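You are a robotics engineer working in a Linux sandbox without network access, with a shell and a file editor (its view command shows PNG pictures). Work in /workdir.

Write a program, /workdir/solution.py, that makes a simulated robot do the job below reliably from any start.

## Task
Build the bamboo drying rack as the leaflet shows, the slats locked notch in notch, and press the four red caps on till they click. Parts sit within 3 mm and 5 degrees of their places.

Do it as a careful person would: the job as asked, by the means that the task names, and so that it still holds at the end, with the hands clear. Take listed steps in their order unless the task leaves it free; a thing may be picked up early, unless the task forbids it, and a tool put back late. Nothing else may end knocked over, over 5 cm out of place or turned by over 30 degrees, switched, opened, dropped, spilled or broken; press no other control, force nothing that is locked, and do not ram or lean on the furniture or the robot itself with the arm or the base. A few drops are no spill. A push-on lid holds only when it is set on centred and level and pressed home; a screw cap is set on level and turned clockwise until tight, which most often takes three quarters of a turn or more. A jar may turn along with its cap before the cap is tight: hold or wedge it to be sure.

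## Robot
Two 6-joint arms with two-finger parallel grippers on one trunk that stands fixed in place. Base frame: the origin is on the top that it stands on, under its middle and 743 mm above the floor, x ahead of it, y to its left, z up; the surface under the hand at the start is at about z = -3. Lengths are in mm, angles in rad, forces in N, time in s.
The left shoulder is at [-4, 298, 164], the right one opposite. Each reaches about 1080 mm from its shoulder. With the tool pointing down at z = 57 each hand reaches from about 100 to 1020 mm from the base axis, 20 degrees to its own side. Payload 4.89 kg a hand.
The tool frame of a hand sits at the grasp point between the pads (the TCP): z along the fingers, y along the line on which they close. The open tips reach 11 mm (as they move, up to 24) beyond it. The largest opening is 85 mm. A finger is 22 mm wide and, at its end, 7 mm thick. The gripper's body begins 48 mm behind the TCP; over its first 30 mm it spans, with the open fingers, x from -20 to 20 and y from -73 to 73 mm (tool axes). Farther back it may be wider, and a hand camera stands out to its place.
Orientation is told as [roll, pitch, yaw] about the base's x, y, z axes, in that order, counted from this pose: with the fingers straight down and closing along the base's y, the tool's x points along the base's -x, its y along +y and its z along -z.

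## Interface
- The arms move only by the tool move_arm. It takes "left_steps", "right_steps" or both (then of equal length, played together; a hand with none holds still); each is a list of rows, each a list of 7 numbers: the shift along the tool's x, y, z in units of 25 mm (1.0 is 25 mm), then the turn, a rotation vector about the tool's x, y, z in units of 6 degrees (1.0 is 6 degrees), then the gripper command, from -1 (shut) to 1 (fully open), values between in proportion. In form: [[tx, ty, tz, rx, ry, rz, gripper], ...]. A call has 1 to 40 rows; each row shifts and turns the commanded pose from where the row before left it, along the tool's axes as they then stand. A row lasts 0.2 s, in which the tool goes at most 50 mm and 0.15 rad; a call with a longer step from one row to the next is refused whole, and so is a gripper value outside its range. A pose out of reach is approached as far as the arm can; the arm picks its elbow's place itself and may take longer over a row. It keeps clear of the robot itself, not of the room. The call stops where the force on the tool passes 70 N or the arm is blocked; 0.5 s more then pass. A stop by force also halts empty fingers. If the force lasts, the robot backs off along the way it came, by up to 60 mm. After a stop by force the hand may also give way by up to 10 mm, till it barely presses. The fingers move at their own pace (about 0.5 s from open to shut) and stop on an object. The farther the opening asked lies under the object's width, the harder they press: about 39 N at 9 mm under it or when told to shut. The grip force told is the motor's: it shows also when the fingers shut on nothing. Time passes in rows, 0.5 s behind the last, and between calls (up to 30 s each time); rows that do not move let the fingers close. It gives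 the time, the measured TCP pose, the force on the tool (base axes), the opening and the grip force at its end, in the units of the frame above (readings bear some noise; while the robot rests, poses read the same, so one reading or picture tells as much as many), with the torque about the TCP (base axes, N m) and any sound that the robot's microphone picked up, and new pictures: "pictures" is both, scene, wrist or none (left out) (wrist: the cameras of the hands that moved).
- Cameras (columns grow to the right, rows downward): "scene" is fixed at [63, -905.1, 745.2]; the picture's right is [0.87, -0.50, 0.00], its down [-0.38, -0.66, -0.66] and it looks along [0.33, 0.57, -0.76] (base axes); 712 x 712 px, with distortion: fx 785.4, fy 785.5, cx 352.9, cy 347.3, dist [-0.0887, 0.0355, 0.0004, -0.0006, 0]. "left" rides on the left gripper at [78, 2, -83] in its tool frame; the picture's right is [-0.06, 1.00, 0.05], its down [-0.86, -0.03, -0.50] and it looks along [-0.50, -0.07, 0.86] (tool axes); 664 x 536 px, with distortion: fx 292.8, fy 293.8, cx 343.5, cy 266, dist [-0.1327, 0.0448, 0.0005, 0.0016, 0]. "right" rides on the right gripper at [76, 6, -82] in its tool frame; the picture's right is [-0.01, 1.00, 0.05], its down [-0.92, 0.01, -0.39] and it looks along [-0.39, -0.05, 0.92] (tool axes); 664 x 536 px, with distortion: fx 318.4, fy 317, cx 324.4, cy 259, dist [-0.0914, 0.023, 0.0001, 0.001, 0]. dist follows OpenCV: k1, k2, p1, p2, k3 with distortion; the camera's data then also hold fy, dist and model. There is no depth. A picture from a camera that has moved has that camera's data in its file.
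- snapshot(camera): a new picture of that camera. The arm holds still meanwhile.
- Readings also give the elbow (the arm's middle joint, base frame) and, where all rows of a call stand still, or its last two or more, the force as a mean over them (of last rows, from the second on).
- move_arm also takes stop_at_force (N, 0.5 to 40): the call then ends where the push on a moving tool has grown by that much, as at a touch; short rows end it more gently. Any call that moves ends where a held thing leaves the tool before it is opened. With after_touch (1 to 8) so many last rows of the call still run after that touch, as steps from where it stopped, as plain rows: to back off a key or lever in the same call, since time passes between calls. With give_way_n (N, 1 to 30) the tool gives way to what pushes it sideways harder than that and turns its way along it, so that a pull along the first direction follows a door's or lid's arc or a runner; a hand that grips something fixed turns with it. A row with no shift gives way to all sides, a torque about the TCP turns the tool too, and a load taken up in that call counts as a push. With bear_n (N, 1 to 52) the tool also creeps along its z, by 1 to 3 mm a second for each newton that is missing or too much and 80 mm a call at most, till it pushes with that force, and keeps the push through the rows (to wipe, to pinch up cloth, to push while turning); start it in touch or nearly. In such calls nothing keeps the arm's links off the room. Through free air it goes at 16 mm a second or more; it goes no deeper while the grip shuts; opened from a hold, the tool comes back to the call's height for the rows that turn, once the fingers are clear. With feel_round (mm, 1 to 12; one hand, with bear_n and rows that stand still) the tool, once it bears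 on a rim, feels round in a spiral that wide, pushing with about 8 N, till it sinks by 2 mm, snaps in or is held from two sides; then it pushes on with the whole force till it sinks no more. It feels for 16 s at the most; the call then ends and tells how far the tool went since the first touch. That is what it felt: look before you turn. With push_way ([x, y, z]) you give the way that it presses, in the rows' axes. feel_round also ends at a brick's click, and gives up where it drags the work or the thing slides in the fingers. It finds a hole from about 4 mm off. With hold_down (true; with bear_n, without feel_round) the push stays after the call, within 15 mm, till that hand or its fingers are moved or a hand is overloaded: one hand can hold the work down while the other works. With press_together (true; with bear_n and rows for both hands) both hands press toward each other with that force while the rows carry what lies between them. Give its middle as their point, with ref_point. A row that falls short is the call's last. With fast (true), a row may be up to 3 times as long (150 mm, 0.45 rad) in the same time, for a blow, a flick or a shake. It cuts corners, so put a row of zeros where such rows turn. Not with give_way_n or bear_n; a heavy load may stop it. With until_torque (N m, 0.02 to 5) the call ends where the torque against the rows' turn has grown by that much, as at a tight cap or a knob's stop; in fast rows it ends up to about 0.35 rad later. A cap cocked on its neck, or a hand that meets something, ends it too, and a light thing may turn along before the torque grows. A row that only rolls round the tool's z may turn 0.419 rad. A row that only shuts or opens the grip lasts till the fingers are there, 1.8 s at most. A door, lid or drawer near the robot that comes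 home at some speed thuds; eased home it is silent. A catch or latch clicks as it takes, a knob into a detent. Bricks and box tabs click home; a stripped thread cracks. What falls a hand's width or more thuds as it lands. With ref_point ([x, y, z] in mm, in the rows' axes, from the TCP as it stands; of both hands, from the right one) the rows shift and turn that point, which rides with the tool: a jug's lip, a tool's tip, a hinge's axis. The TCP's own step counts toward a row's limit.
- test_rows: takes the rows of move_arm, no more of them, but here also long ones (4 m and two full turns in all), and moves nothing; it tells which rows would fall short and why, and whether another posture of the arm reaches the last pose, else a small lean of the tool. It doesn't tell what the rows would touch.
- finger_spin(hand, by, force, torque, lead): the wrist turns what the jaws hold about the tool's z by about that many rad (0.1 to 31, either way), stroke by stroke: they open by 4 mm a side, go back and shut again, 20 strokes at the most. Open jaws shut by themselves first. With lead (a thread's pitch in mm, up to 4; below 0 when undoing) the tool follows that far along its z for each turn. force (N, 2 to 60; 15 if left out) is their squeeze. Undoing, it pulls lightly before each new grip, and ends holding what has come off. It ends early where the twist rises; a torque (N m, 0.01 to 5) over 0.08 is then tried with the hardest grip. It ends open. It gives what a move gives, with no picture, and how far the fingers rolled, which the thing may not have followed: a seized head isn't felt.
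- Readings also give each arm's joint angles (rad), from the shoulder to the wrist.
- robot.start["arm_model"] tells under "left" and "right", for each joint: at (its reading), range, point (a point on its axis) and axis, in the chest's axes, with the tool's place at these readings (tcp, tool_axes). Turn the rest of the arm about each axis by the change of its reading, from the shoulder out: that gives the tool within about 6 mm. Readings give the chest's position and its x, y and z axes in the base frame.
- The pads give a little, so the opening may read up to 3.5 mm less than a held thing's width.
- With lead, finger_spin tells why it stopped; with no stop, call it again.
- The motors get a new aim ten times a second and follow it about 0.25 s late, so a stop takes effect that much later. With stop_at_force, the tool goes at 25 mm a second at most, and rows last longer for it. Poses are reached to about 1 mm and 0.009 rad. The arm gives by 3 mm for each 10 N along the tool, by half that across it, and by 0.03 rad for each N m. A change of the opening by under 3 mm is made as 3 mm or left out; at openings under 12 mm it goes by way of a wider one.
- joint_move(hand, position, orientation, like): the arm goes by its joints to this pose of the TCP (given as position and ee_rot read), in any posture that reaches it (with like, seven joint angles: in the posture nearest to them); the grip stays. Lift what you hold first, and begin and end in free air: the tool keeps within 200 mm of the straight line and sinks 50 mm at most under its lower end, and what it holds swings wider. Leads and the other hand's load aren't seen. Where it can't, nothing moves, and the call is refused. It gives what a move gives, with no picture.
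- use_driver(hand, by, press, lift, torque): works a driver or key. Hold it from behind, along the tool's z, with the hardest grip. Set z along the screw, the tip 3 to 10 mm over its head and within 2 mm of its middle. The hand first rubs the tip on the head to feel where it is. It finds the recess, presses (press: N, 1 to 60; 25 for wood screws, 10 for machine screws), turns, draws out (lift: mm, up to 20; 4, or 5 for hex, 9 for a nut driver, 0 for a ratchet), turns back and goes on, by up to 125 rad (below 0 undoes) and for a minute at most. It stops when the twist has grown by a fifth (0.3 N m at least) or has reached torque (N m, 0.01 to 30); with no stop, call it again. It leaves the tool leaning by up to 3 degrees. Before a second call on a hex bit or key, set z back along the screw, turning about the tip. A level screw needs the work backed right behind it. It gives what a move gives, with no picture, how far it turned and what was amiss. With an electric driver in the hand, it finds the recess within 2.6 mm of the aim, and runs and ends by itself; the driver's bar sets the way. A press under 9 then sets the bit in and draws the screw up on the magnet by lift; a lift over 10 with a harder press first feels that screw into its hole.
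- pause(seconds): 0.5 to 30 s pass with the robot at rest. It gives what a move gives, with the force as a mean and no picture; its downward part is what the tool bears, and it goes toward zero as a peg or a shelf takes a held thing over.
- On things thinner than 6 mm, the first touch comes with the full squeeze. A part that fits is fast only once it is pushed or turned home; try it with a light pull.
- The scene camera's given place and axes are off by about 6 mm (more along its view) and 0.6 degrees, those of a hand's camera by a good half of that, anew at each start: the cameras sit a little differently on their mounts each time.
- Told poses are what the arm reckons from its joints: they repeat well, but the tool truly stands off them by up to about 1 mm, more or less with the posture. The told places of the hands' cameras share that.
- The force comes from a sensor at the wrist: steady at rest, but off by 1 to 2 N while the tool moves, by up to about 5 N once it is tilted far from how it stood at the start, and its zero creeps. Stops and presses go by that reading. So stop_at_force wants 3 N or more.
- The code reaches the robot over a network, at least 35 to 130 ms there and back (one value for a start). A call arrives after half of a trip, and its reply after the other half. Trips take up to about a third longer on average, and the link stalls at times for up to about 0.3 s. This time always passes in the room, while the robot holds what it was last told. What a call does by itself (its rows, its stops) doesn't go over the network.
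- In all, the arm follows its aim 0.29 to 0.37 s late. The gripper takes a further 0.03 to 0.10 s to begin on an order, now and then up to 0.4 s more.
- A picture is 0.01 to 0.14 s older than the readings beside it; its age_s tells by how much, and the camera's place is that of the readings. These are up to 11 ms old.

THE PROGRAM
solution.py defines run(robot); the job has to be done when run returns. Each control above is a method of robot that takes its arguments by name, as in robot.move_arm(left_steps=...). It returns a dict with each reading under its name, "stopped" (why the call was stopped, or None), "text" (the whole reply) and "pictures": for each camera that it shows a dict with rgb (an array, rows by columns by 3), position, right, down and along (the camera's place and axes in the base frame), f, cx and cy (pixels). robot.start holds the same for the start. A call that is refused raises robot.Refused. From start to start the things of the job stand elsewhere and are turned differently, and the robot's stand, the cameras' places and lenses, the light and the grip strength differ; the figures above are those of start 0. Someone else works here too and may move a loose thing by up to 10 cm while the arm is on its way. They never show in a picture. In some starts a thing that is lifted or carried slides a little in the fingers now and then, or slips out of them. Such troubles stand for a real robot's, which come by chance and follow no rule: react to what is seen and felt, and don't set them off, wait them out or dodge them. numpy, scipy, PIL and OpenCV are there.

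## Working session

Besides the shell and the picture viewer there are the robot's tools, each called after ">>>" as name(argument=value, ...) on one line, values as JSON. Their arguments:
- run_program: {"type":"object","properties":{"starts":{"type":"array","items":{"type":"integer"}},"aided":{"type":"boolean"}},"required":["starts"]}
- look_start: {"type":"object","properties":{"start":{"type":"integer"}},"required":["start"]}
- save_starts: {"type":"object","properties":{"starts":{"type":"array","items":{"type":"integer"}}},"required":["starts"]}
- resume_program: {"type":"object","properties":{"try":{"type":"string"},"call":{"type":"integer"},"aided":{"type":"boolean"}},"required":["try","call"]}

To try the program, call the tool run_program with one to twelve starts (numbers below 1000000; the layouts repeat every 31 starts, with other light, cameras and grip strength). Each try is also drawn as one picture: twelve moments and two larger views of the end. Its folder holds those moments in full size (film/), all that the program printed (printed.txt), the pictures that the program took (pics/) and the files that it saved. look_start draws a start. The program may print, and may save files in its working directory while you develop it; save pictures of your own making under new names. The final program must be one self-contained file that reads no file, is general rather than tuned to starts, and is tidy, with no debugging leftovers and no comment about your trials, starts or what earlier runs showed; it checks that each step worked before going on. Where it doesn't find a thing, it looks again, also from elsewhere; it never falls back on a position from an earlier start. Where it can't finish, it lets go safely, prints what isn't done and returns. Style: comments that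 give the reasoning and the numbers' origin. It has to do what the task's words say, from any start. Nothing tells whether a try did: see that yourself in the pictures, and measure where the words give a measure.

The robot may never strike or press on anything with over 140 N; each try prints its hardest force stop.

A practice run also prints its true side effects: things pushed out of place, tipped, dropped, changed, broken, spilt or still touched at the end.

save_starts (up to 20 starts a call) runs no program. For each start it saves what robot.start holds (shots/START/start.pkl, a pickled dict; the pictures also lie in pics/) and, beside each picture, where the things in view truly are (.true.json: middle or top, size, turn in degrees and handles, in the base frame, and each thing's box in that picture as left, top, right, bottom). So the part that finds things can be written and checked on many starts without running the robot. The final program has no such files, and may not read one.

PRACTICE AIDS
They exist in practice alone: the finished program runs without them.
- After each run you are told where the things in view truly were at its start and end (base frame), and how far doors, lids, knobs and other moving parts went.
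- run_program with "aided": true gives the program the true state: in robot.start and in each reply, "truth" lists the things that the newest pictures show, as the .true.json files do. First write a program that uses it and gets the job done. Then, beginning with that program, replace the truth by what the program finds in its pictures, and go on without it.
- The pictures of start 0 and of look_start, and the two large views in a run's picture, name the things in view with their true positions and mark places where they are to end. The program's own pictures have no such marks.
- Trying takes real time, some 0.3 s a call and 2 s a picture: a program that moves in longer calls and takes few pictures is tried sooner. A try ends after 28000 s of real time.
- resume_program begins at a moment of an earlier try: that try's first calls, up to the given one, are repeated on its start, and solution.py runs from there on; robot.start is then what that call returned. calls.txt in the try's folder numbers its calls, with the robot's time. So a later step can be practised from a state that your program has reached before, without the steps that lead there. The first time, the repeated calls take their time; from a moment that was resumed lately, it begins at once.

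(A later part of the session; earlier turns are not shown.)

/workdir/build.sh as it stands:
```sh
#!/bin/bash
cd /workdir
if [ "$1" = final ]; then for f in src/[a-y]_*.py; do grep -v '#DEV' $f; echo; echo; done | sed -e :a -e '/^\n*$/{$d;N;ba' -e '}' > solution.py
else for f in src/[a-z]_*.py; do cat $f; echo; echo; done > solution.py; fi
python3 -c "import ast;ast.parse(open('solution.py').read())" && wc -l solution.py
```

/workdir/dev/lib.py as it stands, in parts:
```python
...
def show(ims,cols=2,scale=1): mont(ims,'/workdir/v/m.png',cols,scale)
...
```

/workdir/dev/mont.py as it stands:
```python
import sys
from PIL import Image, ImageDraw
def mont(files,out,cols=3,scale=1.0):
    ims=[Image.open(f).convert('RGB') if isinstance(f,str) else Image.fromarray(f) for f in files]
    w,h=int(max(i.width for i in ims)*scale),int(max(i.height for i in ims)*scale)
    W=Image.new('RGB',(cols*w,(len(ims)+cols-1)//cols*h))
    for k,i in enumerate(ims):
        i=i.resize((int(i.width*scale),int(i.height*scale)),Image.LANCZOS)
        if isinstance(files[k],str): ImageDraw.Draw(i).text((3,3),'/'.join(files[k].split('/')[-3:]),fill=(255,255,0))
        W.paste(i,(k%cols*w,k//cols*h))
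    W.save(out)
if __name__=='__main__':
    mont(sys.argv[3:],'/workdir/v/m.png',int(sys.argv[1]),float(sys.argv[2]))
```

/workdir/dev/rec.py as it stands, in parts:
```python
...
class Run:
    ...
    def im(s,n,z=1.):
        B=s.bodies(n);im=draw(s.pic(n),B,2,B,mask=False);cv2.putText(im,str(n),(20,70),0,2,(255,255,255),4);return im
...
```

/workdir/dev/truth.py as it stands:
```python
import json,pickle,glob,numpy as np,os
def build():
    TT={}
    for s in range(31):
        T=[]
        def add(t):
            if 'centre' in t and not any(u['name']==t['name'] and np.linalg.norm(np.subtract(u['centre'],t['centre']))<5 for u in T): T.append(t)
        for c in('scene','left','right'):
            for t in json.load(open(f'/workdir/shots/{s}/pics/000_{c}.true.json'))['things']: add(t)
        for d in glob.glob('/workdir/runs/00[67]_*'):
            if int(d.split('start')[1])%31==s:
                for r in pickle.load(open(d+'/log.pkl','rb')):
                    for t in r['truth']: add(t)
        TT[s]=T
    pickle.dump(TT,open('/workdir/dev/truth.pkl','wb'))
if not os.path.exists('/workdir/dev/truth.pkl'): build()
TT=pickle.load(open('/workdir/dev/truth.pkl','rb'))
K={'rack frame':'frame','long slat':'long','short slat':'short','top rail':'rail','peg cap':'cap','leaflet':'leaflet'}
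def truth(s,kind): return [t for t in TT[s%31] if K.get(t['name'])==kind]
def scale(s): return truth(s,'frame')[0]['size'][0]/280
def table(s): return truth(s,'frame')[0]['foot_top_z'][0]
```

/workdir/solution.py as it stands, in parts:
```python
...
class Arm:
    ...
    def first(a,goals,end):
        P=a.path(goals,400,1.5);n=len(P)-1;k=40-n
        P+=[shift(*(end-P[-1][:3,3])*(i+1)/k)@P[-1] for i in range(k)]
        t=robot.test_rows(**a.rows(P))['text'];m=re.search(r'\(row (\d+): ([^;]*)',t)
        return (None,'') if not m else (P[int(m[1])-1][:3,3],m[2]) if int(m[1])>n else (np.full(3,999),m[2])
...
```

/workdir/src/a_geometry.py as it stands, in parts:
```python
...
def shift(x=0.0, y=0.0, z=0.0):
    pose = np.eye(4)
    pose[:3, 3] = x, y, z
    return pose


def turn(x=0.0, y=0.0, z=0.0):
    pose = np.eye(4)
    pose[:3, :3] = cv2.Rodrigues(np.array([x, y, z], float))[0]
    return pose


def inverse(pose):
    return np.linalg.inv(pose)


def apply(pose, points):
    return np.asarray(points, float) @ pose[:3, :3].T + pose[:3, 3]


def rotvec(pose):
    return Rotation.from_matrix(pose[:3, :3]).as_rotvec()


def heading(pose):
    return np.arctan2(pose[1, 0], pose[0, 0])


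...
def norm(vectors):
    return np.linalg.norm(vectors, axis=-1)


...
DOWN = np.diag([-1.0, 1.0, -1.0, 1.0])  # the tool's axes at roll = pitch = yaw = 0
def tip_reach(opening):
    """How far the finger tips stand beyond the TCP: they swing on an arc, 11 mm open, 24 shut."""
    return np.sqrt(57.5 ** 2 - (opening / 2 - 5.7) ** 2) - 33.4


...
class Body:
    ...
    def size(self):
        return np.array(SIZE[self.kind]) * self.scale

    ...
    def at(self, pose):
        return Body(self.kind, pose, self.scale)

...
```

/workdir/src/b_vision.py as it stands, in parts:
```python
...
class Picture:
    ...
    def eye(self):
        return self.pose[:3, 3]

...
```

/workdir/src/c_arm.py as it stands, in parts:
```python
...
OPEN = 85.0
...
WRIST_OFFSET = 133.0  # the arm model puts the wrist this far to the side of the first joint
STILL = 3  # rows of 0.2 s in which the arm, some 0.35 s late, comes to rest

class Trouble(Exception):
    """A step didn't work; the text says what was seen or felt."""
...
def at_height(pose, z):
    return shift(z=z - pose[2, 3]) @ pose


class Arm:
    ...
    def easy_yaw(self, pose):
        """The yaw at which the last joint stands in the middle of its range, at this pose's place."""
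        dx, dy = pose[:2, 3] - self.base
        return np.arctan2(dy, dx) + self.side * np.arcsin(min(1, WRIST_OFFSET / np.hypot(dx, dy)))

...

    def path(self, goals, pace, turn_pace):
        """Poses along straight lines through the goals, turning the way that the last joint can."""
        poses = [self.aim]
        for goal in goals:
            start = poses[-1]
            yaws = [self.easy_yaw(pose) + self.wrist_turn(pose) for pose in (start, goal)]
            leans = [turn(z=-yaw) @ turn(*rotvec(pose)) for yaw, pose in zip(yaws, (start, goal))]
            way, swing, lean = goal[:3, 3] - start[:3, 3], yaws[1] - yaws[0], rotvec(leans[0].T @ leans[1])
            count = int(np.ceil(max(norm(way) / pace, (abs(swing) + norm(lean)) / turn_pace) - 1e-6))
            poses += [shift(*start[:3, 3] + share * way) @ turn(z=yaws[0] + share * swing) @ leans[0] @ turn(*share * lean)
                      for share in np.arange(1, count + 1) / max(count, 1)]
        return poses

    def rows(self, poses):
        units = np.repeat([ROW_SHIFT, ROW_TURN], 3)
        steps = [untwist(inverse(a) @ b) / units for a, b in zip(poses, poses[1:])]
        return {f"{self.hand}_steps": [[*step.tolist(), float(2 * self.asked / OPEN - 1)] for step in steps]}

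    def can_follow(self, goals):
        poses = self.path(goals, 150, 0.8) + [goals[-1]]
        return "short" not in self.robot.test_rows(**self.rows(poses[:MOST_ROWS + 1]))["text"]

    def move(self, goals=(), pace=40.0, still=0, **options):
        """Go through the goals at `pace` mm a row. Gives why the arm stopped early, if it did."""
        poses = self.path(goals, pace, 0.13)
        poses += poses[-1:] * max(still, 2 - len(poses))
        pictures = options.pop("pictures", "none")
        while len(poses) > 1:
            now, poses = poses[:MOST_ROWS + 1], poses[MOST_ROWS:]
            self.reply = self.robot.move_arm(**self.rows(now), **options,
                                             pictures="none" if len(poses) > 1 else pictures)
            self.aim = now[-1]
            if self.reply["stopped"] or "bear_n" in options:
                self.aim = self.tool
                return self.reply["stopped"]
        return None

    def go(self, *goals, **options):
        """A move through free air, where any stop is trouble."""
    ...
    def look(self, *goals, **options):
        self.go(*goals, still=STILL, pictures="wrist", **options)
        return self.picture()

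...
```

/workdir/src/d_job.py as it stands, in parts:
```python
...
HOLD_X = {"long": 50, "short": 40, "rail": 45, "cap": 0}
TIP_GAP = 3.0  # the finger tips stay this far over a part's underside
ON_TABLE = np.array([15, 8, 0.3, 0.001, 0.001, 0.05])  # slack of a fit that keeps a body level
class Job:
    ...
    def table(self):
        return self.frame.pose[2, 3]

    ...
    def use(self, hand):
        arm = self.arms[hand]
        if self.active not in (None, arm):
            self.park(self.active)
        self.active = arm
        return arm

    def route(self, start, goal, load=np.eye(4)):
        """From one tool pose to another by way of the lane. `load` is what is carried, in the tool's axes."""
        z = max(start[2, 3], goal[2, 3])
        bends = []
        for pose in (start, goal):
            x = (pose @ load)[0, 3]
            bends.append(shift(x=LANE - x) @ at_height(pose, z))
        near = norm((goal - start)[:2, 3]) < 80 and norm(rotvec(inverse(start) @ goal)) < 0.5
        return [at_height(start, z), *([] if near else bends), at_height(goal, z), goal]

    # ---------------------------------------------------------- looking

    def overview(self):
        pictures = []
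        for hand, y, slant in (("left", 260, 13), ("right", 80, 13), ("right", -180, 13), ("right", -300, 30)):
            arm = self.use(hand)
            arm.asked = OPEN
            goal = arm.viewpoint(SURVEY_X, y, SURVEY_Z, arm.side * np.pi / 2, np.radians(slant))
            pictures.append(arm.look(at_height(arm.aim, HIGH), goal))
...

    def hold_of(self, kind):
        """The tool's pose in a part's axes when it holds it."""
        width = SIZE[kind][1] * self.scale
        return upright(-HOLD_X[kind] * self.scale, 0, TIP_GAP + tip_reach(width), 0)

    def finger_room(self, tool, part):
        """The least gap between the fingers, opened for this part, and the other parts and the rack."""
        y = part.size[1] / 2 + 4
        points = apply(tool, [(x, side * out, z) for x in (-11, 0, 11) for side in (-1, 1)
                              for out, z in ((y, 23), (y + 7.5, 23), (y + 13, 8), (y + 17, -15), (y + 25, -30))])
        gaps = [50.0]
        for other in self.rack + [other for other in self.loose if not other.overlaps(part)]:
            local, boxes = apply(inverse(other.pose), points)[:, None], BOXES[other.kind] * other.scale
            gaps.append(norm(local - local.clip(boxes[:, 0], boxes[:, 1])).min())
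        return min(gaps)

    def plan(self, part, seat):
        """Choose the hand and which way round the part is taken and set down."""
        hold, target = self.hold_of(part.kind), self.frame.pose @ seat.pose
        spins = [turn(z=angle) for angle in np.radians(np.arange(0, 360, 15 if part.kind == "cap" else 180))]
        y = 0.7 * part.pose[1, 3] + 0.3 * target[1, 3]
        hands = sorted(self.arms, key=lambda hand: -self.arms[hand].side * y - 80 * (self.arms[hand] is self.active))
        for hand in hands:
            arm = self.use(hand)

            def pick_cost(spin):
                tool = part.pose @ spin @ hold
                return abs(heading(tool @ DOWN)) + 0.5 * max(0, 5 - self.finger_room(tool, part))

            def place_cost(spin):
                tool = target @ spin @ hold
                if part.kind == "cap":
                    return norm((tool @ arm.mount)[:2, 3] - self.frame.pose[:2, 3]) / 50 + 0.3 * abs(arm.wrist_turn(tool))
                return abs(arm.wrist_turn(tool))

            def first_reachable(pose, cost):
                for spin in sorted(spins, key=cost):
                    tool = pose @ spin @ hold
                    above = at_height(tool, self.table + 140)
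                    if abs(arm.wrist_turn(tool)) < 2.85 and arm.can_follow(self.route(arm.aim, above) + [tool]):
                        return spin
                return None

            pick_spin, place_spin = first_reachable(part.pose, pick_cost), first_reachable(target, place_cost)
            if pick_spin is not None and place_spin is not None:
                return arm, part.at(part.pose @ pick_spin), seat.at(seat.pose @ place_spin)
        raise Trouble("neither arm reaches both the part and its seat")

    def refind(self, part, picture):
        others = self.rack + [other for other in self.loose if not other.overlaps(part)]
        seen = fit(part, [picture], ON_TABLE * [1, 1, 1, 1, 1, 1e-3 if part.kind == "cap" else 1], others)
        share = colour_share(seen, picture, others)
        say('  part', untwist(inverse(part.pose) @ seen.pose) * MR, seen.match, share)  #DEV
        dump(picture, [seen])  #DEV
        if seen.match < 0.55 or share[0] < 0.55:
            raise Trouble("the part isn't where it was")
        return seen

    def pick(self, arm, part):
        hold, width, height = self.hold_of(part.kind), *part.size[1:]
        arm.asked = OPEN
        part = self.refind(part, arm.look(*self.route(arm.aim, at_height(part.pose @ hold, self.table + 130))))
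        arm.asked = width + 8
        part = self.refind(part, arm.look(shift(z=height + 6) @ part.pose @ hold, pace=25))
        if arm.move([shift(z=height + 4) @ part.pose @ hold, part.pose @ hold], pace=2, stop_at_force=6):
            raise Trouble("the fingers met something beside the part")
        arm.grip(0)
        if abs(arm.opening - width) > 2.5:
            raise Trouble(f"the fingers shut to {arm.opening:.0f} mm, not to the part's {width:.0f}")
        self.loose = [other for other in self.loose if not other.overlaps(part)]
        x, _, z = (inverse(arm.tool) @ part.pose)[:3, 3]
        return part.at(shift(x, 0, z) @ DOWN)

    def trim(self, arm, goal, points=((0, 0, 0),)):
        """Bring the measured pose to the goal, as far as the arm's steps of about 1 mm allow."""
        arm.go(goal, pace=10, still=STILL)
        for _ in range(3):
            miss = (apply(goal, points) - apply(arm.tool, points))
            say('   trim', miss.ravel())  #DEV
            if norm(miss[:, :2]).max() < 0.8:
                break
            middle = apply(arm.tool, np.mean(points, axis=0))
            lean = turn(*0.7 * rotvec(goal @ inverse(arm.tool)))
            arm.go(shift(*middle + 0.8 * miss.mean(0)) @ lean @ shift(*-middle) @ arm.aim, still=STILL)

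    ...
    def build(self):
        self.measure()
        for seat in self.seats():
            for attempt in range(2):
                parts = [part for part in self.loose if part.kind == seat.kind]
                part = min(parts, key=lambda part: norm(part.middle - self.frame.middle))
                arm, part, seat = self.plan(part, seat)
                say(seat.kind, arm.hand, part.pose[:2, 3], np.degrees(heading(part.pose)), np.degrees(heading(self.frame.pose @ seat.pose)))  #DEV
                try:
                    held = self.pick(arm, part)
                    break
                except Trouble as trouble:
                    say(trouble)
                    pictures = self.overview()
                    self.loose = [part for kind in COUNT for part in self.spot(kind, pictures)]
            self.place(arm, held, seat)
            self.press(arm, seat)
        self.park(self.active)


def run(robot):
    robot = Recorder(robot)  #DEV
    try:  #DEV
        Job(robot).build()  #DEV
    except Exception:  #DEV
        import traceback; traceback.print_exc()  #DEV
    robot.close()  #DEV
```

View /workdir/v/m.png

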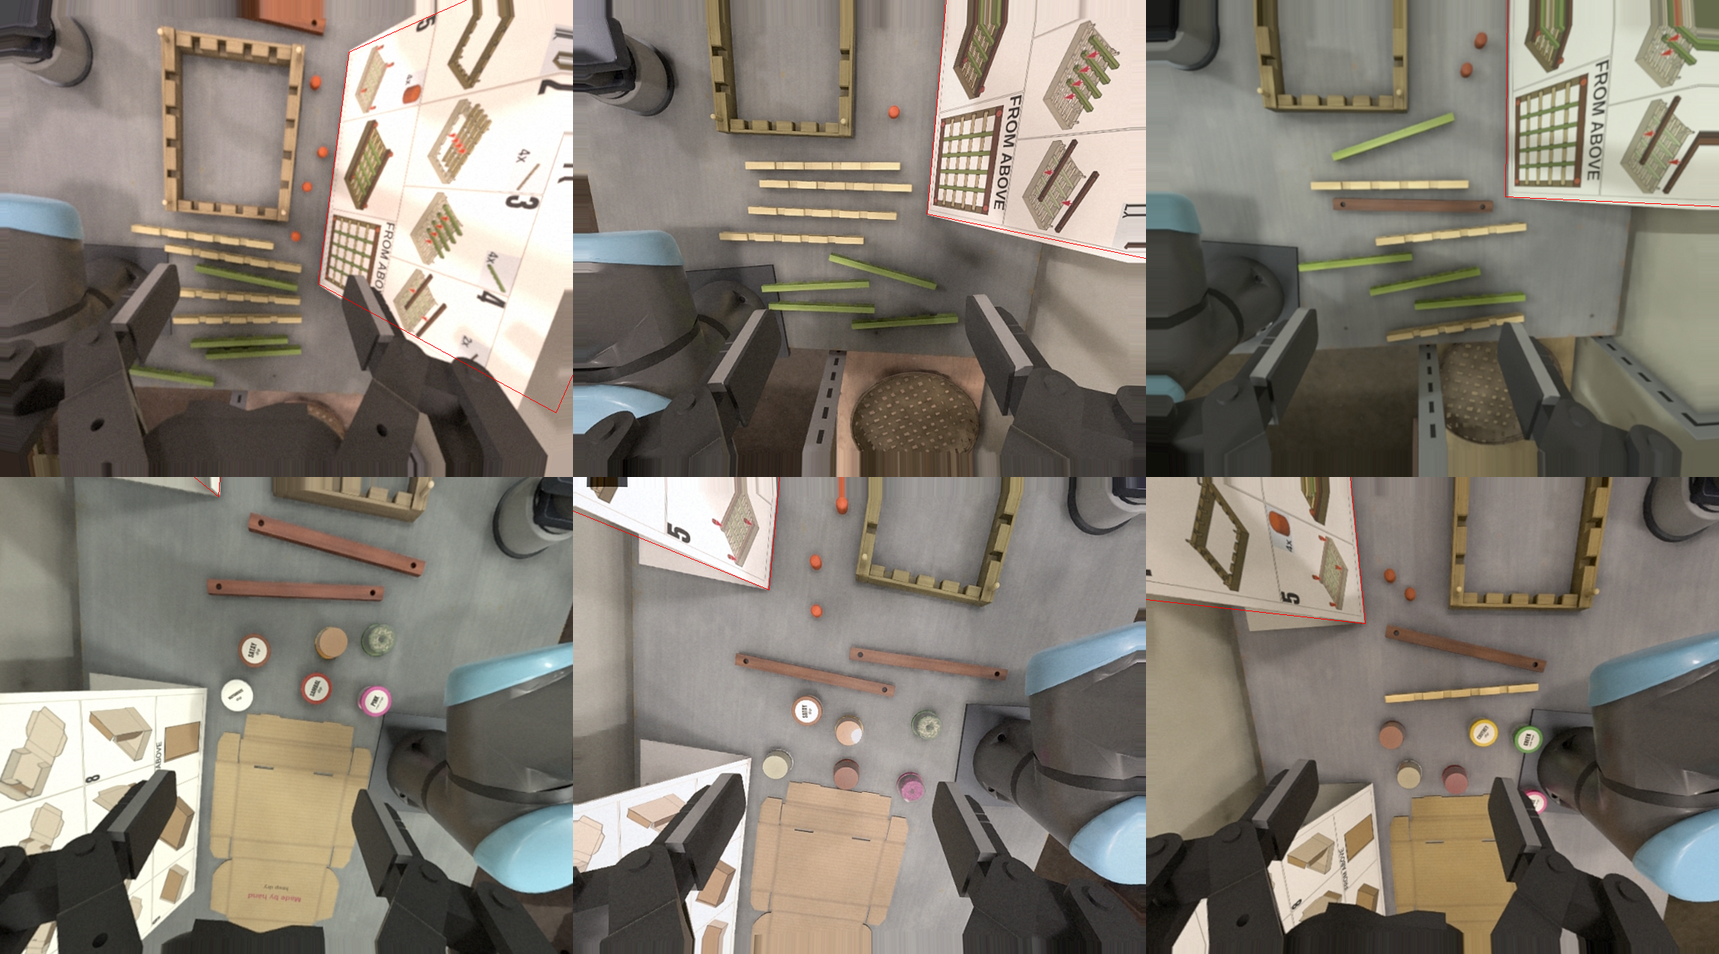

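```bash
cd /workdir/dev && python3 - <<'E'
from lib import *
M=pickle.load(open('../runs/011_start2/map.pkl','rb'))
print(' '*16,*['%5d'%y for y in range(-640,200,50)])
W=set()
for k,row in M.items():
    print('%-16s'%(k,),*['    -' if p is None else '%4d%s'%(p[0],'b' if 'body' in w else 'o' if 'other' in w else '?') for p,w in row]);W|={w for p,w in row}
print(W)
L=[]
for s in range(31):
    for k in('long','short','rail','cap'):
        for t in TR.truth(s,k):
            c=np.array(t['centre'][:2]);L.append((int(min(norm(c-[60,-420]),norm(c-[60,420]))),s,k,c.astype(int).tolist(),int(t['yaw'])))
print(sorted(L)[:14]);print(sorted(L,key=lambda l:l[3][0])[:6])
print(sorted((TR.truth(s,'frame')[0]['centre'][:2],TR.truth(s,'frame')[0]['yaw'],s) for s in range(31))[:7])
E
```

```text
                  -640  -590  -540  -490  -440  -390  -340  -290  -240  -190  -140   -90   -40    10    60   110   160
(20, 0, 0)        190b  250b  290b  310b  312b  312b  303b  283b  244b  166b     -   49b   69b  108b   69b   50b  120o
(20, 0, 90)       210?  250b  290b  310b  320b  320b  300b  280b  240b  170b     -     -  100b  120b   80b   50b  120o
(20, 0, -90)      190b  250b  290b  310b  320b  320b  300b  280b  240b  170b     -     -  100b  120b   80b   50b  120o
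(20, 0, 170)      194b  255b  286b  307b  317b  317b  999?  280b  240b  170b     -     -   70b   80b   70b   50b  130o
(100, 0, 0)          -  190b  240b  254b  264b  264b  264b  234b  186b     -     -     -   49b   88b     -  108o  190o
(100, 0, 90)      210?  210?  220b  240b  260b  260b  260b  230b  170b     -     -     -   70b   90b     -  110o  150o
(100, 0, -90)        -  200b  240b  260b  260b  260b  260b  230b  170b     -     -     -   70b   90b     -  110o  230o
(100, 0, 170)        -  183b  235b  245b  255b  255b  999?  210b  130b     -     -     -     -   50b   50b  110o  180o
(20, 20, 0)       120b  170b  200b  210b  215b  215b  225b  205b  166b   49b     -   49b   69b   69b   69b     -     -
(100, 20, 0)         -   60b  160b  205b  215b  215b  205b  186b  147b     -     -     -     -   49b     -     -  160o
(20, 35, 0)        80b  130b  150b  170b  166b  166b  186b  176b  137b     -     -   49b   69b   49b   59b     -     -
(200, 0, 0)          -  150b  215b  244b  264b  234b  215b  156b   59b     -     -     -     -   78o  156o  176o  195o
(200, 0, 90)      210?  210?  200?  240b  270b  250b  240b  200b  120b     -     -     -     -   80o  150o  170o  200o
(200, 0, -90)        -  110b  180b  240b  270b  250b  240b  200b  120b     -     -     -     -   80o  150o  170o  200o
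(200, 0, 170)        -  152b  214b  245b  265b  235b  999?  160b   80b     -     -     -     -   80o  150o  170o  200o
{'', 'joint 6 at its end (1 is at the shoulder)', 'the arm would meet the other arm', "the arm would meet the robot's body"}
[(175, 15, 'short', [227, -365], -12), (175, 26, 'short', [223, -356], -1), (180, 1, 'short', [240, -411], -6), (180, 26, 'long', [210, -320], -3), (181, 1, 'short', [234, -367], -2), (181, 3, 'short', [240, -398], -9), (185, 14, 'short', [244, -400], -167), (187, 23, 'long', [212, -529], 14), (205, 1, 'long', [205, -275], -7), (205, 15, 'short', [265, -432], -9), (206, 26, 'short', [254, -492], -2), (211, 22, 'long', [270, -448], -6), (212, 13, 'short', [151, -612], -9), (214, 13, 'long', [233, -293], -4)]
[(212, 13, 'short', [151, -612], -9), (225, 21, 'rail', [184, 232], 3), (267, 29, 'rail', [185, 184], 12), (205, 1, 'long', [205, -275], -7), (180, 26, 'long', [210, -320], -3), (187, 23, 'long', [212, -529], 14)]
[([197.0, 49.0], -89.0, 6), ([221.0, 81.0], -85.0, 24), ([227.0, 35.0], -86.0, 17), ([242.0, 23.0], -97.0, 1), ([247.0, -13.0], -5.0, 11), ([249.0, 23.0], -159.0, 21), ([273.0, 20.0], -102.0, 15)]
```

```bash
cd /workdir && python3 - <<'E'
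s=open('src/c_arm.py').read()
s=s.replace('''    def path(self, goals, pace, turn_pace):
        """Poses along straight lines through the goals, turning the way that the last joint can."""
        poses = [self.aim]
''','''    def yaw(self, pose):
        """A pose's yaw, counted so that going from one to another never passes the last joint's end."""
        return self.easy_yaw(pose) + self.wrist_turn(pose)

    def path(self, start, goals, pace, turn_pace):
        """Poses along straight lines through the goals, at most so many mm and rad apart."""
        poses = [start]
''')
s=s.replace("yaws = [self.easy_yaw(pose) + self.wrist_turn(pose) for pose in (start, goal)]","yaws = self.yaw(start), self.yaw(goal)")
s=s.replace("self.path(goals, 150, 0.8)","self.path(self.aim, goals, 150, 0.8)").replace("self.path(goals, pace, 0.13)","self.path(self.aim, goals, pace, 0.14)")
s=s.replace("pace=40.0, still=0","pace=45.0, still=0")
s=s.replace('''    def rows(self, poses):''','''    def route(self, goal, load=np.eye(4)):
        """Waypoints to a goal: up, along the lane and down. `load` is the carried part's pose in the tool.

        The lane runs as near the robot as its own body allows, which keeps hand and load off the
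        leaflets at the back of the table."""
        z = max(self.aim[2, 3], goal[2, 3])
        start, end = at_height(self.aim, z), at_height(goal, z)
        if norm((end - start)[:2, 3]) < 130 and abs(self.yaw(end) - self.yaw(start)) < 0.5:
            return [start, end, goal]
        straight, bends = self.path(start, [end], 85, 0.42), []
        for pose, yaw in zip(straight, np.linspace(self.yaw(start), self.yaw(end), len(straight))):
            pose = shift(x=LANE - (pose @ load)[0, 3]) @ pose
            dx, dy = apply(pose, WRIST)[:2] - self.base
            pose = shift(x=max(0, np.sqrt(max(0, WRIST_ROOM ** 2 - dy ** 2)) - dx)) @ pose
            wrist_turn = yaw - self.easy_yaw(pose)
            bends.append(turn_about(pose[:3, 3], z=np.clip(wrist_turn, -2.9, 2.9) - wrist_turn) @ pose)
        return [start, *bends, end, goal]

    def rows(self, poses):''')
s=s.replace("STILL = 3","""WRIST = (0, 0, -242)  # where the last two joints' axes meet, in the tool's frame
WRIST_ROOM = 250.0  # nearer to its own base than this, a low wrist meets the upper arm
LANE = 305.0  # x along which parts travel: half a rail (150) clear of the arms' bases (155)
STILL = 3""")
open('src/c_arm.py','w').write(s)
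s=open('src/a_geometry.py').read()
s=s.replace('''def inverse(pose):''','''def turn_about(point, x=0.0, y=0.0, z=0.0):
    return shift(*point) @ turn(x, y, z) @ shift(*np.negative(point))


def inverse(pose):''')
open('src/a_geometry.py','w').write(s)
s=open('src/d_job.py').read()
a=s.index('    def route(self');b=s.index('    # ---------------------------------------------------------- looking')
s=s[:a]+s[b:]
s=s.replace("self.route(arm.aim, ","arm.route(")
s='\n'.join(l for l in s.split('\n') if not l.startswith('LANE ='))
s=s.replace('TIP_GAP = 3.0','TIP_GAP = 2.5')
a=s.index('    def hold_of');b=s.index('    def finger_room')
s=s[:a]+'''    def holds(self, kind):
        """The tool's poses in a part's axes in which it can hold it, the best first."""
        for side, lean in ((1, 0), (1, 20), (1, -20), (1, 32), (-1, 20), (-1, 32)):
            lean = np.radians(lean)
            tips = shift(-side * HOLD_X[kind] * self.scale, 0, TIP_GAP + 11 * abs(np.sin(lean)))
            yield tips @ turn(y=lean) @ shift(z=tip_reach(0)) @ DOWN

'''+s[b:]
a=s.index('    def plan(self');b=s.index('    def refind')
s=s[:a]+'''    def plan(self, part, seat):
        """Choose the hand, its hold, and which way round the part is taken and set down."""
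        target = self.frame.pose @ seat.pose
        spins = [turn(z=angle) for angle in np.radians(np.arange(0, 360, 15 if part.kind == "cap" else 180))]
        y = 0.7 * part.pose[1, 3] + 0.3 * target[1, 3]
        hands = sorted(self.arms, key=lambda hand: -self.arms[hand].side * y - 80 * (self.arms[hand] is self.active))
        for hand, hold in itertools.product(hands, self.holds(part.kind)):
            arm = self.use(hand)

            def pick_cost(spin):
                tool = part.pose @ spin @ hold
                return abs(heading(tool @ DOWN)) + 0.5 * max(0, 5 - self.finger_room(tool, part))

            def place_cost(spin):
                tool = target @ spin @ hold
                if part.kind == "cap":
                    return norm((tool @ arm.mount)[:2, 3] - self.frame.pose[:2, 3]) / 50 + 0.3 * abs(arm.wrist_turn(tool))
                return abs(arm.wrist_turn(tool))

            def first_reachable(pose, cost):
                for spin in sorted(spins, key=cost):
                    tool = pose @ spin @ hold
                    above = at_height(tool, self.table + 130)
                    if abs(arm.wrist_turn(tool)) < 2.85 and arm.can_follow(arm.route(above) + [shift(z=-8) @ tool]):
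                        return spin
                return None

            pick_spin = first_reachable(part.pose, pick_cost)
            place_spin = None if pick_spin is None else first_reachable(target, place_cost)
            if place_spin is not None:
                return arm, hold, part.at(part.pose @ pick_spin), seat.at(seat.pose @ place_spin)
        raise Trouble("neither arm reaches both the part and its seat")

'''+s[b:]
s=s.replace('''    def pick(self, arm, part):
        hold, width, height = self.hold_of(part.kind), *part.size[1:]''','''    def pick(self, arm, part, hold):
        _, width, height = part.size''')
s=s.replace('''        x, _, z = (inverse(arm.tool) @ part.pose)[:3, 3]
        return part.at(shift(x, 0, z) @ DOWN)''','''        held = inverse(arm.tool) @ part.pose
        return part.at(shift(held[0, 3], 0, held[2, 3]) @ turn(y=np.arctan2(-held[2, 0], held[0, 0])))''')
s=s.replace("arm, part, seat = self.plan","arm, hold, part, seat = self.plan").replace("self.pick(arm, part)","self.pick(arm, part, hold)")
s=s.replace("say(seat.kind, arm.hand,","say(seat.kind, arm.hand, hold[0, 3], np.degrees(np.arcsin(-hold[0, 2])),")
s=s.replace('''            lean = turn(*0.7 * rotvec(goal @ inverse(arm.tool)))
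            arm.go(shift(*middle + 0.8 * miss.mean(0)) @ lean @ shift(*-middle) @ arm.aim, still=STILL)''','''            lean = turn_about(middle, *0.7 * rotvec(goal @ inverse(arm.tool)))
            arm.go(shift(*0.8 * miss.mean(0)) @ lean @ arm.aim, still=STILL)''')
s=s.replace('''        Job(robot).build()  #DEV
    except Exception:  #DEV
        import traceback; traceback.print_exc()  #DEV
''','''        job = Job(robot); job.build()  #DEV
    except Exception as e:  #DEV
        import traceback; say(traceback.format_exc()); print(repr(e))  #DEV
        job.active.asked = OPEN; job.active.look(at_height(job.active.aim, 220)); job.overview()  #DEV
''')
open('src/d_job.py','w').write(s)
s=open('src/c_arm.py').read()
s=s.replace("        dx, dy = pose[:2, 3] - self.base\n        return np.arctan2","        dx, dy = apply(pose, WRIST)[:2] - self.base\n        return np.arctan2")
open('src/c_arm.py','w').write(s)
E
./build.sh
```

```text
1035 solution.py
```

>>> run_program(starts=[1,2,4,5], aided=true)

```text
start 1: the program ran to its end; ended at 287 s after 125 calls; force stops 0; side effects: none; picture: runs/012_start1/film.png
truly, at the start (base frame, mm): rack frame middle [242.0, 23.0, 19.0], turned -97.0 degrees; long slat middle [275.0, -159.0, 0.0], turned -5.0 degrees; short slat middle [359.0, -349.0, 0.0], turned -21.0 degrees; long slat middle [292.0, -192.0, 0.0], turned -7.0 degrees; long slat middle [264.0, -236.0, 0.0], turned -7.0 degrees; short slat middle [240.0, -411.0, 0.0], turned -6.0 degrees; long slat middle [205.0, -275.0, 0.0], turned -7.0 degrees; short slat middle [391.0, -452.0, 0.0], turned 0.0 degrees; top rail middle [418.0, 289.0, -2.0], turned 171.0 degrees; top rail middle [234.0, 261.0, -2.0], turned -5.0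 degrees; peg cap middle [420.0, 189.0, 0.0], turned 52.0 degrees; peg cap middle [422.0, 120.0, 0.0], turned -126.0 degrees; peg cap middle [386.0, 44.0, 0.0], turned 95.0 degrees; peg cap middle [397.0, -89.0, 0.0], turned 145.0 degrees; leaflet middle [565.0, -59.0, 125.0], turned -97.0 degrees; satay middle [430.0, 345.0, 9.0], turned -87.0 degrees
truly, at the end (base frame, mm): rack frame middle [242.0, 23.0, 19.0], turned -97.0 degrees; long slat middle [298.0, 16.0, 12.0], turned 83.0 degrees; long slat middle [261.0, 21.0, 12.0], turned 83.0 degrees; short slat middle [234.0, -367.0, 0.0], turned -2.0 degrees; long slat middle [223.0, 25.0, 12.0], turned -97.0 degrees; short slat middle [240.0, -411.0, 0.0], turned -6.0 degrees; long slat middle [185.0, 23.0, 19.0], turned 83.0 degrees; short slat middle [391.0, -452.0, 0.0], turned 0.0 degrees; top rail middle [418.0, 289.0, -2.0], turned 171.0 degrees; top rail middle [234.0, 261.0, -2.0], turned -5.0 degrees; peg cap middle [420.0, 189.0, 0.0], turned 52.0 degrees; peg cap middle [422.0, 120.0, 0.0], turned -126.0 degrees; peg cap middle [386.0, 44.0, 0.0], turned 95.0 degrees; peg cap middle [397.0, -89.0, 0.0], turned 145.0 degrees; pink food colour bottle middle [315.0, -672.0, 399.0], turned -97.0 degrees; lid middle [315.0, -672.0, 444.0], turned -97.0 degrees
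Trouble("the part doesn't go in")

start 2: the program ran to its end; ended at 156 s after 59 calls; force stops 0; side effects: none; picture: runs/012_start2/film.png
truly, at the start (base frame, mm): rack frame middle [282.0, 53.0, 23.0], turned -2.0 degrees; long slat middle [323.0, -153.0, 2.0], turned -3.0 degrees; short slat middle [304.0, -326.0, 2.0], turned -2.0 degrees; long slat middle [321.0, -190.0, 2.0], turned 0.0 degrees; short slat middle [343.0, -388.0, 2.0], turned 178.0 degrees; long slat middle [308.0, -225.0, 2.0], turned 2.0 degrees; short slat middle [355.0, -427.0, 2.0], turned -1.0 degrees; long slat middle [488.0, -301.0, 2.0], turned -11.0 degrees; short slat middle [318.0, -481.0, 2.0], turned -176.0 degrees; top rail middle [340.0, 260.0, -1.0], turned -4.0 degrees; top rail middle [279.0, 216.0, -1.0], turned 0.0 degrees; peg cap middle [463.0, 306.0, 2.0], turned 55.0 degrees; peg cap middle [428.0, -112.0, 2.0], turned -86.0 degrees; peg cap middle [469.0, 101.0, 2.0], turned 98.0 degrees; peg cap middle [341.0, -97.0, 2.0], turned -6.0 degrees; leaflet middle [594.0, 10.0, 126.0], turned -93.0 degrees
truly, at the end (base frame, mm): rack frame middle [282.0, 53.0, 23.0], turned -2.0 degrees; long slat middle [282.0, 116.0, 23.0], turned -2.0 degrees; short slat middle [304.0, -326.0, 2.0], turned -2.0 degrees; long slat middle [310.0, 72.0, 18.0], turned -1.0 degrees; short slat middle [343.0, -388.0, 2.0], turned 178.0 degrees; long slat middle [308.0, -225.0, 2.0], turned 2.0 degrees; short slat middle [355.0, -427.0, 2.0], turned -1.0 degrees; long slat middle [488.0, -301.0, 2.0], turned -11.0 degrees; short slat middle [318.0, -481.0, 2.0], turned -176.0 degrees; top rail middle [340.0, 260.0, -1.0], turned -4.0 degrees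; top rail middle [279.0, 216.0, -1.0], turned 0.0 degrees; peg cap middle [463.0, 306.0, 2.0], turned 55.0 degrees; peg cap middle [428.0, -112.0, 2.0], turned -86.0 degrees; peg cap middle [469.0, 101.0, 2.0], turned 98.0 degrees; peg cap middle [341.0, -97.0, 2.0], turned -6.0 degrees; pink food colour bottle middle [392.0, -676.0, 399.0], turned -93.0 degrees
Trouble("the frame isn't where it was")

start 4: the program ran to its end; ended at 428 s after 166 calls; force stops 0; side effects: none; picture: runs/012_start4/film.png
truly, at the start (base frame, mm): rack frame middle [327.0, -90.0, 19.0], turned -79.0 degrees; long slat middle [339.0, -286.0, 0.0], turned -1.0 degrees; short slat middle [420.0, -450.0, 0.0], turned 1.0 degrees; long slat middle [340.0, -337.0, 0.0], turned 9.0 degrees; short slat middle [435.0, -416.0, 0.0], turned 3.0 degrees; long slat middle [389.0, -368.0, 0.0], turned 12.0 degrees; short slat middle [369.0, -557.0, 0.0], turned 16.0 degrees; long slat middle [391.0, -508.0, 0.0], turned 12.0 degrees; short slat middle [540.0, -555.0, 0.0], turned 9.0 degrees; top rail middle [297.0, 119.0, -2.0], turned 7.0 degrees; top rail middle [334.0, 86.0, -2.0], turned 6.0 degrees; peg cap middle [445.0, 17.0, 0.0], turned 92.0 degrees; peg cap middle [408.0, -247.0, 0.0], turned 15.0 degrees; peg cap middle [470.0, -57.0, 0.0], turned 99.0 degrees; peg cap middle [493.0, -189.0, 0.0], turned 94.0 degrees; leaflet middle [620.0, -99.0, 125.0], turned -83.0 degrees
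truly, at the end (base frame, mm): rack frame middle [328.0, -90.0, 19.0], turned -79.0 degrees; long slat middle [384.0, -80.0, 11.0], turned 101.0 degrees; short slat middle [332.0, -113.0, 17.0], turned 11.0 degrees; long slat middle [347.0, -87.0, 11.0], turned 100.0 degrees; short slat middle [341.0, -160.0, 17.0], turned 11.0 degrees; long slat middle [309.0, -94.0, 11.0], turned 101.0 degrees; short slat middle [323.0, -67.0, 17.0], turned 10.0 degrees; long slat middle [272.0, -100.0, 11.0], turned 100.0 degrees; short slat middle [516.0, -618.0, 0.0], turned 11.0 degrees; top rail middle [297.0, 119.0, -2.0], turned 7.0 degrees; top rail middle [334.0, 86.0, -2.0], turned 6.0 degrees; peg cap middle [445.0, 17.0, 0.0], turned 92.0 degrees; peg cap middle [408.0, -247.0, 0.0], turned 15.0 degrees; peg cap middle [470.0, -57.0, 0.0], turned 99.0 degrees; peg cap middle [493.0, -189.0, 0.0], turned 94.0 degrees; sambal middle [271.0, 296.0, 8.0], turned -65.0 degrees
ValueError('min() iterable argument is empty')

start 5: the program ran to its end; ended at 699 s after 288 calls; force stops 0; side effects: none; picture: runs/012_start5/film.png
truly, at the start (base frame, mm): rack frame middle [339.0, -15.0, 20.0], turned -83.0 degrees; long slat middle [371.0, -201.0, 1.0], turned 8.0 degrees; short slat middle [440.0, -379.0, 1.0], turned 7.0 degrees; long slat middle [401.0, -230.0, 1.0], turned 8.0 degrees; short slat middle [387.0, -424.0, 1.0], turned -7.0 degrees; long slat middle [388.0, -308.0, 1.0], turned 5.0 degrees; short slat middle [334.0, -475.0, 1.0], turned -177.0 degrees; long slat middle [403.0, -340.0, 1.0], turned 7.0 degrees; short slat middle [379.0, -530.0, 1.0], turned 15.0 degrees; top rail middle [314.0, 214.0, 0.0], turned 3.0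 degrees; top rail middle [468.0, 165.0, 0.0], turned -3.0 degrees; peg cap middle [462.0, 85.0, 1.0], turned 134.0 degrees; peg cap middle [510.0, -62.0, 1.0], turned 28.0 degrees; peg cap middle [489.0, -14.0, 1.0], turned 115.0 degrees; peg cap middle [500.0, -128.0, 1.0], turned 11.0 degrees; leaflet middle [636.0, -76.0, 126.0], turned -80.0 degrees
truly, at the end (base frame, mm):
```

```bash
cd /workdir/runs; for s in 1 2; do echo == $s; grep -v -E '^ |^$|^Trace|loose|calib' 012_start$s/say.txt | tail -$((s*9)) | cut -c1-260; done; echo == 4;  grep -v -E '^ |^$|^Trace' 012_start4/say.txt | tail -6 | cut -c1-200; echo == 5; sed -n '/ rail /,$p' 012_start5/say.txt | grep -v -E 'trim| part ' | cut -c1-200 | head -40; cd ../dev; python3 - <<'E'
from rec import *
A,B,C=Run('012_start1'),Run('012_start2'),Run('012_start5')
a=sorted(A.fits);b=sorted(B.fits);c=sorted(C.fits)
show([A.im(a[-1]),B.im(b[2]),B.im(b[-1]),C.im(c[-18]),C.im(c[-2]),C.im(c[-1])],3,.42)
E
```

```text
== 1
#112   held [-0.1 0.0 0.0 -0.0 2.1 -0.1] 0.93 [0.3 0.3 0.7 3.0 11.6 3.8] 11.20
#112   frame [-0.4 -0.7 -0.5 0.7 -1.6 0.4] 0.77 [0.1 0.1 0.1 1.2 1.0 0.5]
#114    trim [-0.4 0.7 -0.9 -0.4 1.0 -1.0]
#115    trim [-0.4 0.7 -1.0 -0.4 1.0 -1.1]
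#116    trim [0.4 0.1 0.5 0.2 -1.4 -0.0]
#118   inserted 15.24 True [0.7 0.1 1.1] [10.0 100.0 30.0]
#118 Traceback (most recent call last):
<run_path>.Trouble: the part doesn't go in
#125 real time 316.53 cpu 21.53
== 2
#28   part [0.6 -0.5 0.0 0.0 0.0 -0.1] 0.99 (0.95 0.06 1.00)
#29   part [-0.1 0.3 0.0 0.0 0.0 0.2] 1.00 (0.99 0.14 0.71)
#32   held [1.0 0.5 -0.0 -0.1 1.8 0.0] 0.98 [0.1 0.2 0.6 3.0 8.9 1.4] 12.80
#32   frame [0.1 -0.3 0.2 1.0 0.6 -0.6] 0.80 [0.0 0.1 0.1 1.3 1.1 0.6]
#34    trim [0.7 0.2 0.2 0.7 0.2 0.2]
#35   inserted 11.19 True [-0.1 0.5 0.7] [0.0 -70.0 -10.0]
#40   proud 9.92 [-0.2 0.2 0.6]
#41   pressed 9.82 [-1.8 -2.3 10.1]
#42   pressed 9.62 [-4.6 -7.4 29.5]
#45   frame [-0.0 0.5 0.2 -0.6 -0.9 1.1] 0.82 [0.1 0.1 0.1 1.2 1.0 0.5]
#47 long right -52.98 -0.00 [321.0 -189.5] -0.30 -1.93
#48   part [0.2 -0.4 -0.0 -0.0 0.0 0.0] 1.00 (0.96 0.07 1.00)
#49   part [0.5 0.2 -0.0 0.0 0.0 -0.3] 1.00 (0.98 0.14 0.71)
#52   held [0.5 0.4 -0.0 -0.1 0.8 1.6] 1.00 [0.1 0.1 0.6 3.0 8.4 1.4] 12.80
#52   frame [1.2 3.8 -0.2 0.5 0.0 -16.6] 0.23 [0.1 0.1 0.2 1.7 1.6 1.0]
#52 Traceback (most recent call last):
<run_path>.Trouble: the frame isn't where it was
#59 real time 162.16 cpu 17.91
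== 4
#152   part [0.5 -0.8 0.1 -0.0 -0.0 -2.4] 0.98 (0.98 0.00 1.00)
#153   part [0.0 0.0 0.0 -0.0 0.0 0.0] 0.00 (0.00 0.00 0.76)
#153 the part isn't where it was
#159 Traceback (most recent call last):
ValueError: min() iterable argument is empty
#166 real time 463.11 cpu 35.25
== 5
#173 rail left -42.42 -0.00 [468.7 164.8] -2.54 -82.26
#178   held [-0.0 0.3 -0.1 -0.0 -2.6 3.0] 0.89 [0.1 0.1 0.6 3.0 9.1 1.5] 18.80
#178   frame [-1.3 -0.6 -0.1 -1.3 2.9 1.6] 0.90 [0.0 0.1 0.1 0.9 0.9 0.6]
#184   inserted 0.13 True [0.1 0.0 0.3] [-90.0 10.0 -20.0]
#189   proud 0.30 [0.1 0.3 0.6]
#191   frame [-0.2 0.3 -0.3 -2.0 2.4 -0.9] 0.91 [0.0 0.1 0.1 0.9 0.9 0.5]
#193 rail left -42.42 -0.00 [314.1 213.8] 2.62 -82.22
#198   held [0.1 0.1 0.0 -0.0 -2.5 -2.5] 0.91 [0.1 0.1 0.6 3.0 8.8 1.5] 18.80
#198   frame [0.2 -0.0 0.0 0.8 2.0 -0.6] 0.95 [0.0 0.1 0.1 1.1 0.9 0.6]
#201   inserted -0.10 True [0.3 -0.2 0.7] [-20.0 10.0 10.0]
#206   proud 0.10 [0.5 0.0 1.4]
#208   frame [-0.2 0.2 -0.1 -0.0 1.8 0.3] 0.93 [0.0 0.1 0.1 1.0 0.9 0.5]
#211 cap right 0.00 -0.00 [488.9 -14.6] 0.01 -37.24
#216   held [1.2 0.2 0.0 -0.0 0.0 -0.0] 0.59 [0.5 0.4 0.5 1.0 1.0 1.0] 16.80
#216   frame [0.5 -0.6 0.2 -0.9 -0.0 0.2] 0.87 [0.1 0.0 0.1 1.5 1.4 0.5]
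#219    ! 539.70 ['heard: snap', "stopped in row 19 (right hand): the force on the tool changed by as much as was asked; the commanded pose now lies on the row's line, as far along as the tool got"]
#219   inserted 0.40 True [0.3 -0.7 -1.8] [110.0 -20.0 20.0]
#224   proud 0.42 [-1.0 -0.6 1.4]
#225   pressed -0.18 [-11.0 -4.1 51.1]
#228   frame [-0.1 0.3 0.2 -0.3 0.4 0.1] 0.87 [0.1 0.0 0.1 1.4 1.4 0.5]
#230 cap right 0.00 -0.00 [462.5 84.0] 0.01 -112.22
#235   held [0.5 0.3 0.0 -0.0 0.0 -0.0] 0.57 [0.5 0.4 0.5 1.0 1.0 1.0] 16.80
#235   frame [-0.8 0.6 0.4 -1.2 0.4 -0.7] 0.86 [0.1 0.1 0.1 1.3 1.3 0.6]
#239   inserted 1.58 True [-0.4 0.0 1.6] [20.0 -70.0 -20.0]
#240    ! 586.00 ['heard: snap']
#244   proud 1.82 [-0.9 -0.1 2.0]
#245   pressed 1.02 [-8.5 -5.1 49.1]
#248   frame [0.3 -0.3 0.5 -1.0 0.6 -0.1] 0.83 [0.1 0.1 0.1 1.4 1.5 0.6]
#250 cap right 0.00 -0.00 [510.5 -62.3] -0.01 52.73
#255   held [0.7 0.1 0.0 -0.0 0.0 -0.0] 0.68 [0.5 0.4 0.5 1.0 1.0 1.0] 16.80
#255   frame [1.6 0.1 -0.0 -0.7 0.7 0.7] 0.87 [0.0 0.1 0.1 1.4 1.3 0.6]
#259    ! 630.20 ['heard: snap', "stopped in row 19 (right hand): the force on the tool changed by as much as was asked; the commanded pose now lies on the row's line, as far along as the tool got"]
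#259   inserted 0.42 True [0.5 1.0 -0.6] [-50.0 -40.0 20.0]
#264   proud 0.52 [-0.1 0.1 2.1]
#265   pressed -0.08 [-7.9 -8.0 50.5]
#268   frame [0.1 -0.0 -0.0 -0.8 0.6 0.4] 0.85 [0.1 0.0 0.1 1.4 1.3 0.5]
#270 cap right 0.00 -0.00 [500.4 -127.9] -0.01 127.80
#275   held [0.3 0.1 0.0 -0.0 0.0 0.0] 0.50 [0.5 0.3 0.5 1.0 1.0 1.0] 16.80
#275   frame [-0.1 1.0 0.1 1.5 0.2 -1.1] 0.83 [0.1 0.1 0.1 1.4 1.4 0.6]
#278    ! 675.70 ['heard: snap', "stopped in row 16 (right hand): the force on the tool changed by as much as was asked; the commanded pose now lies on the row's line, as far along as the tool got"]
```

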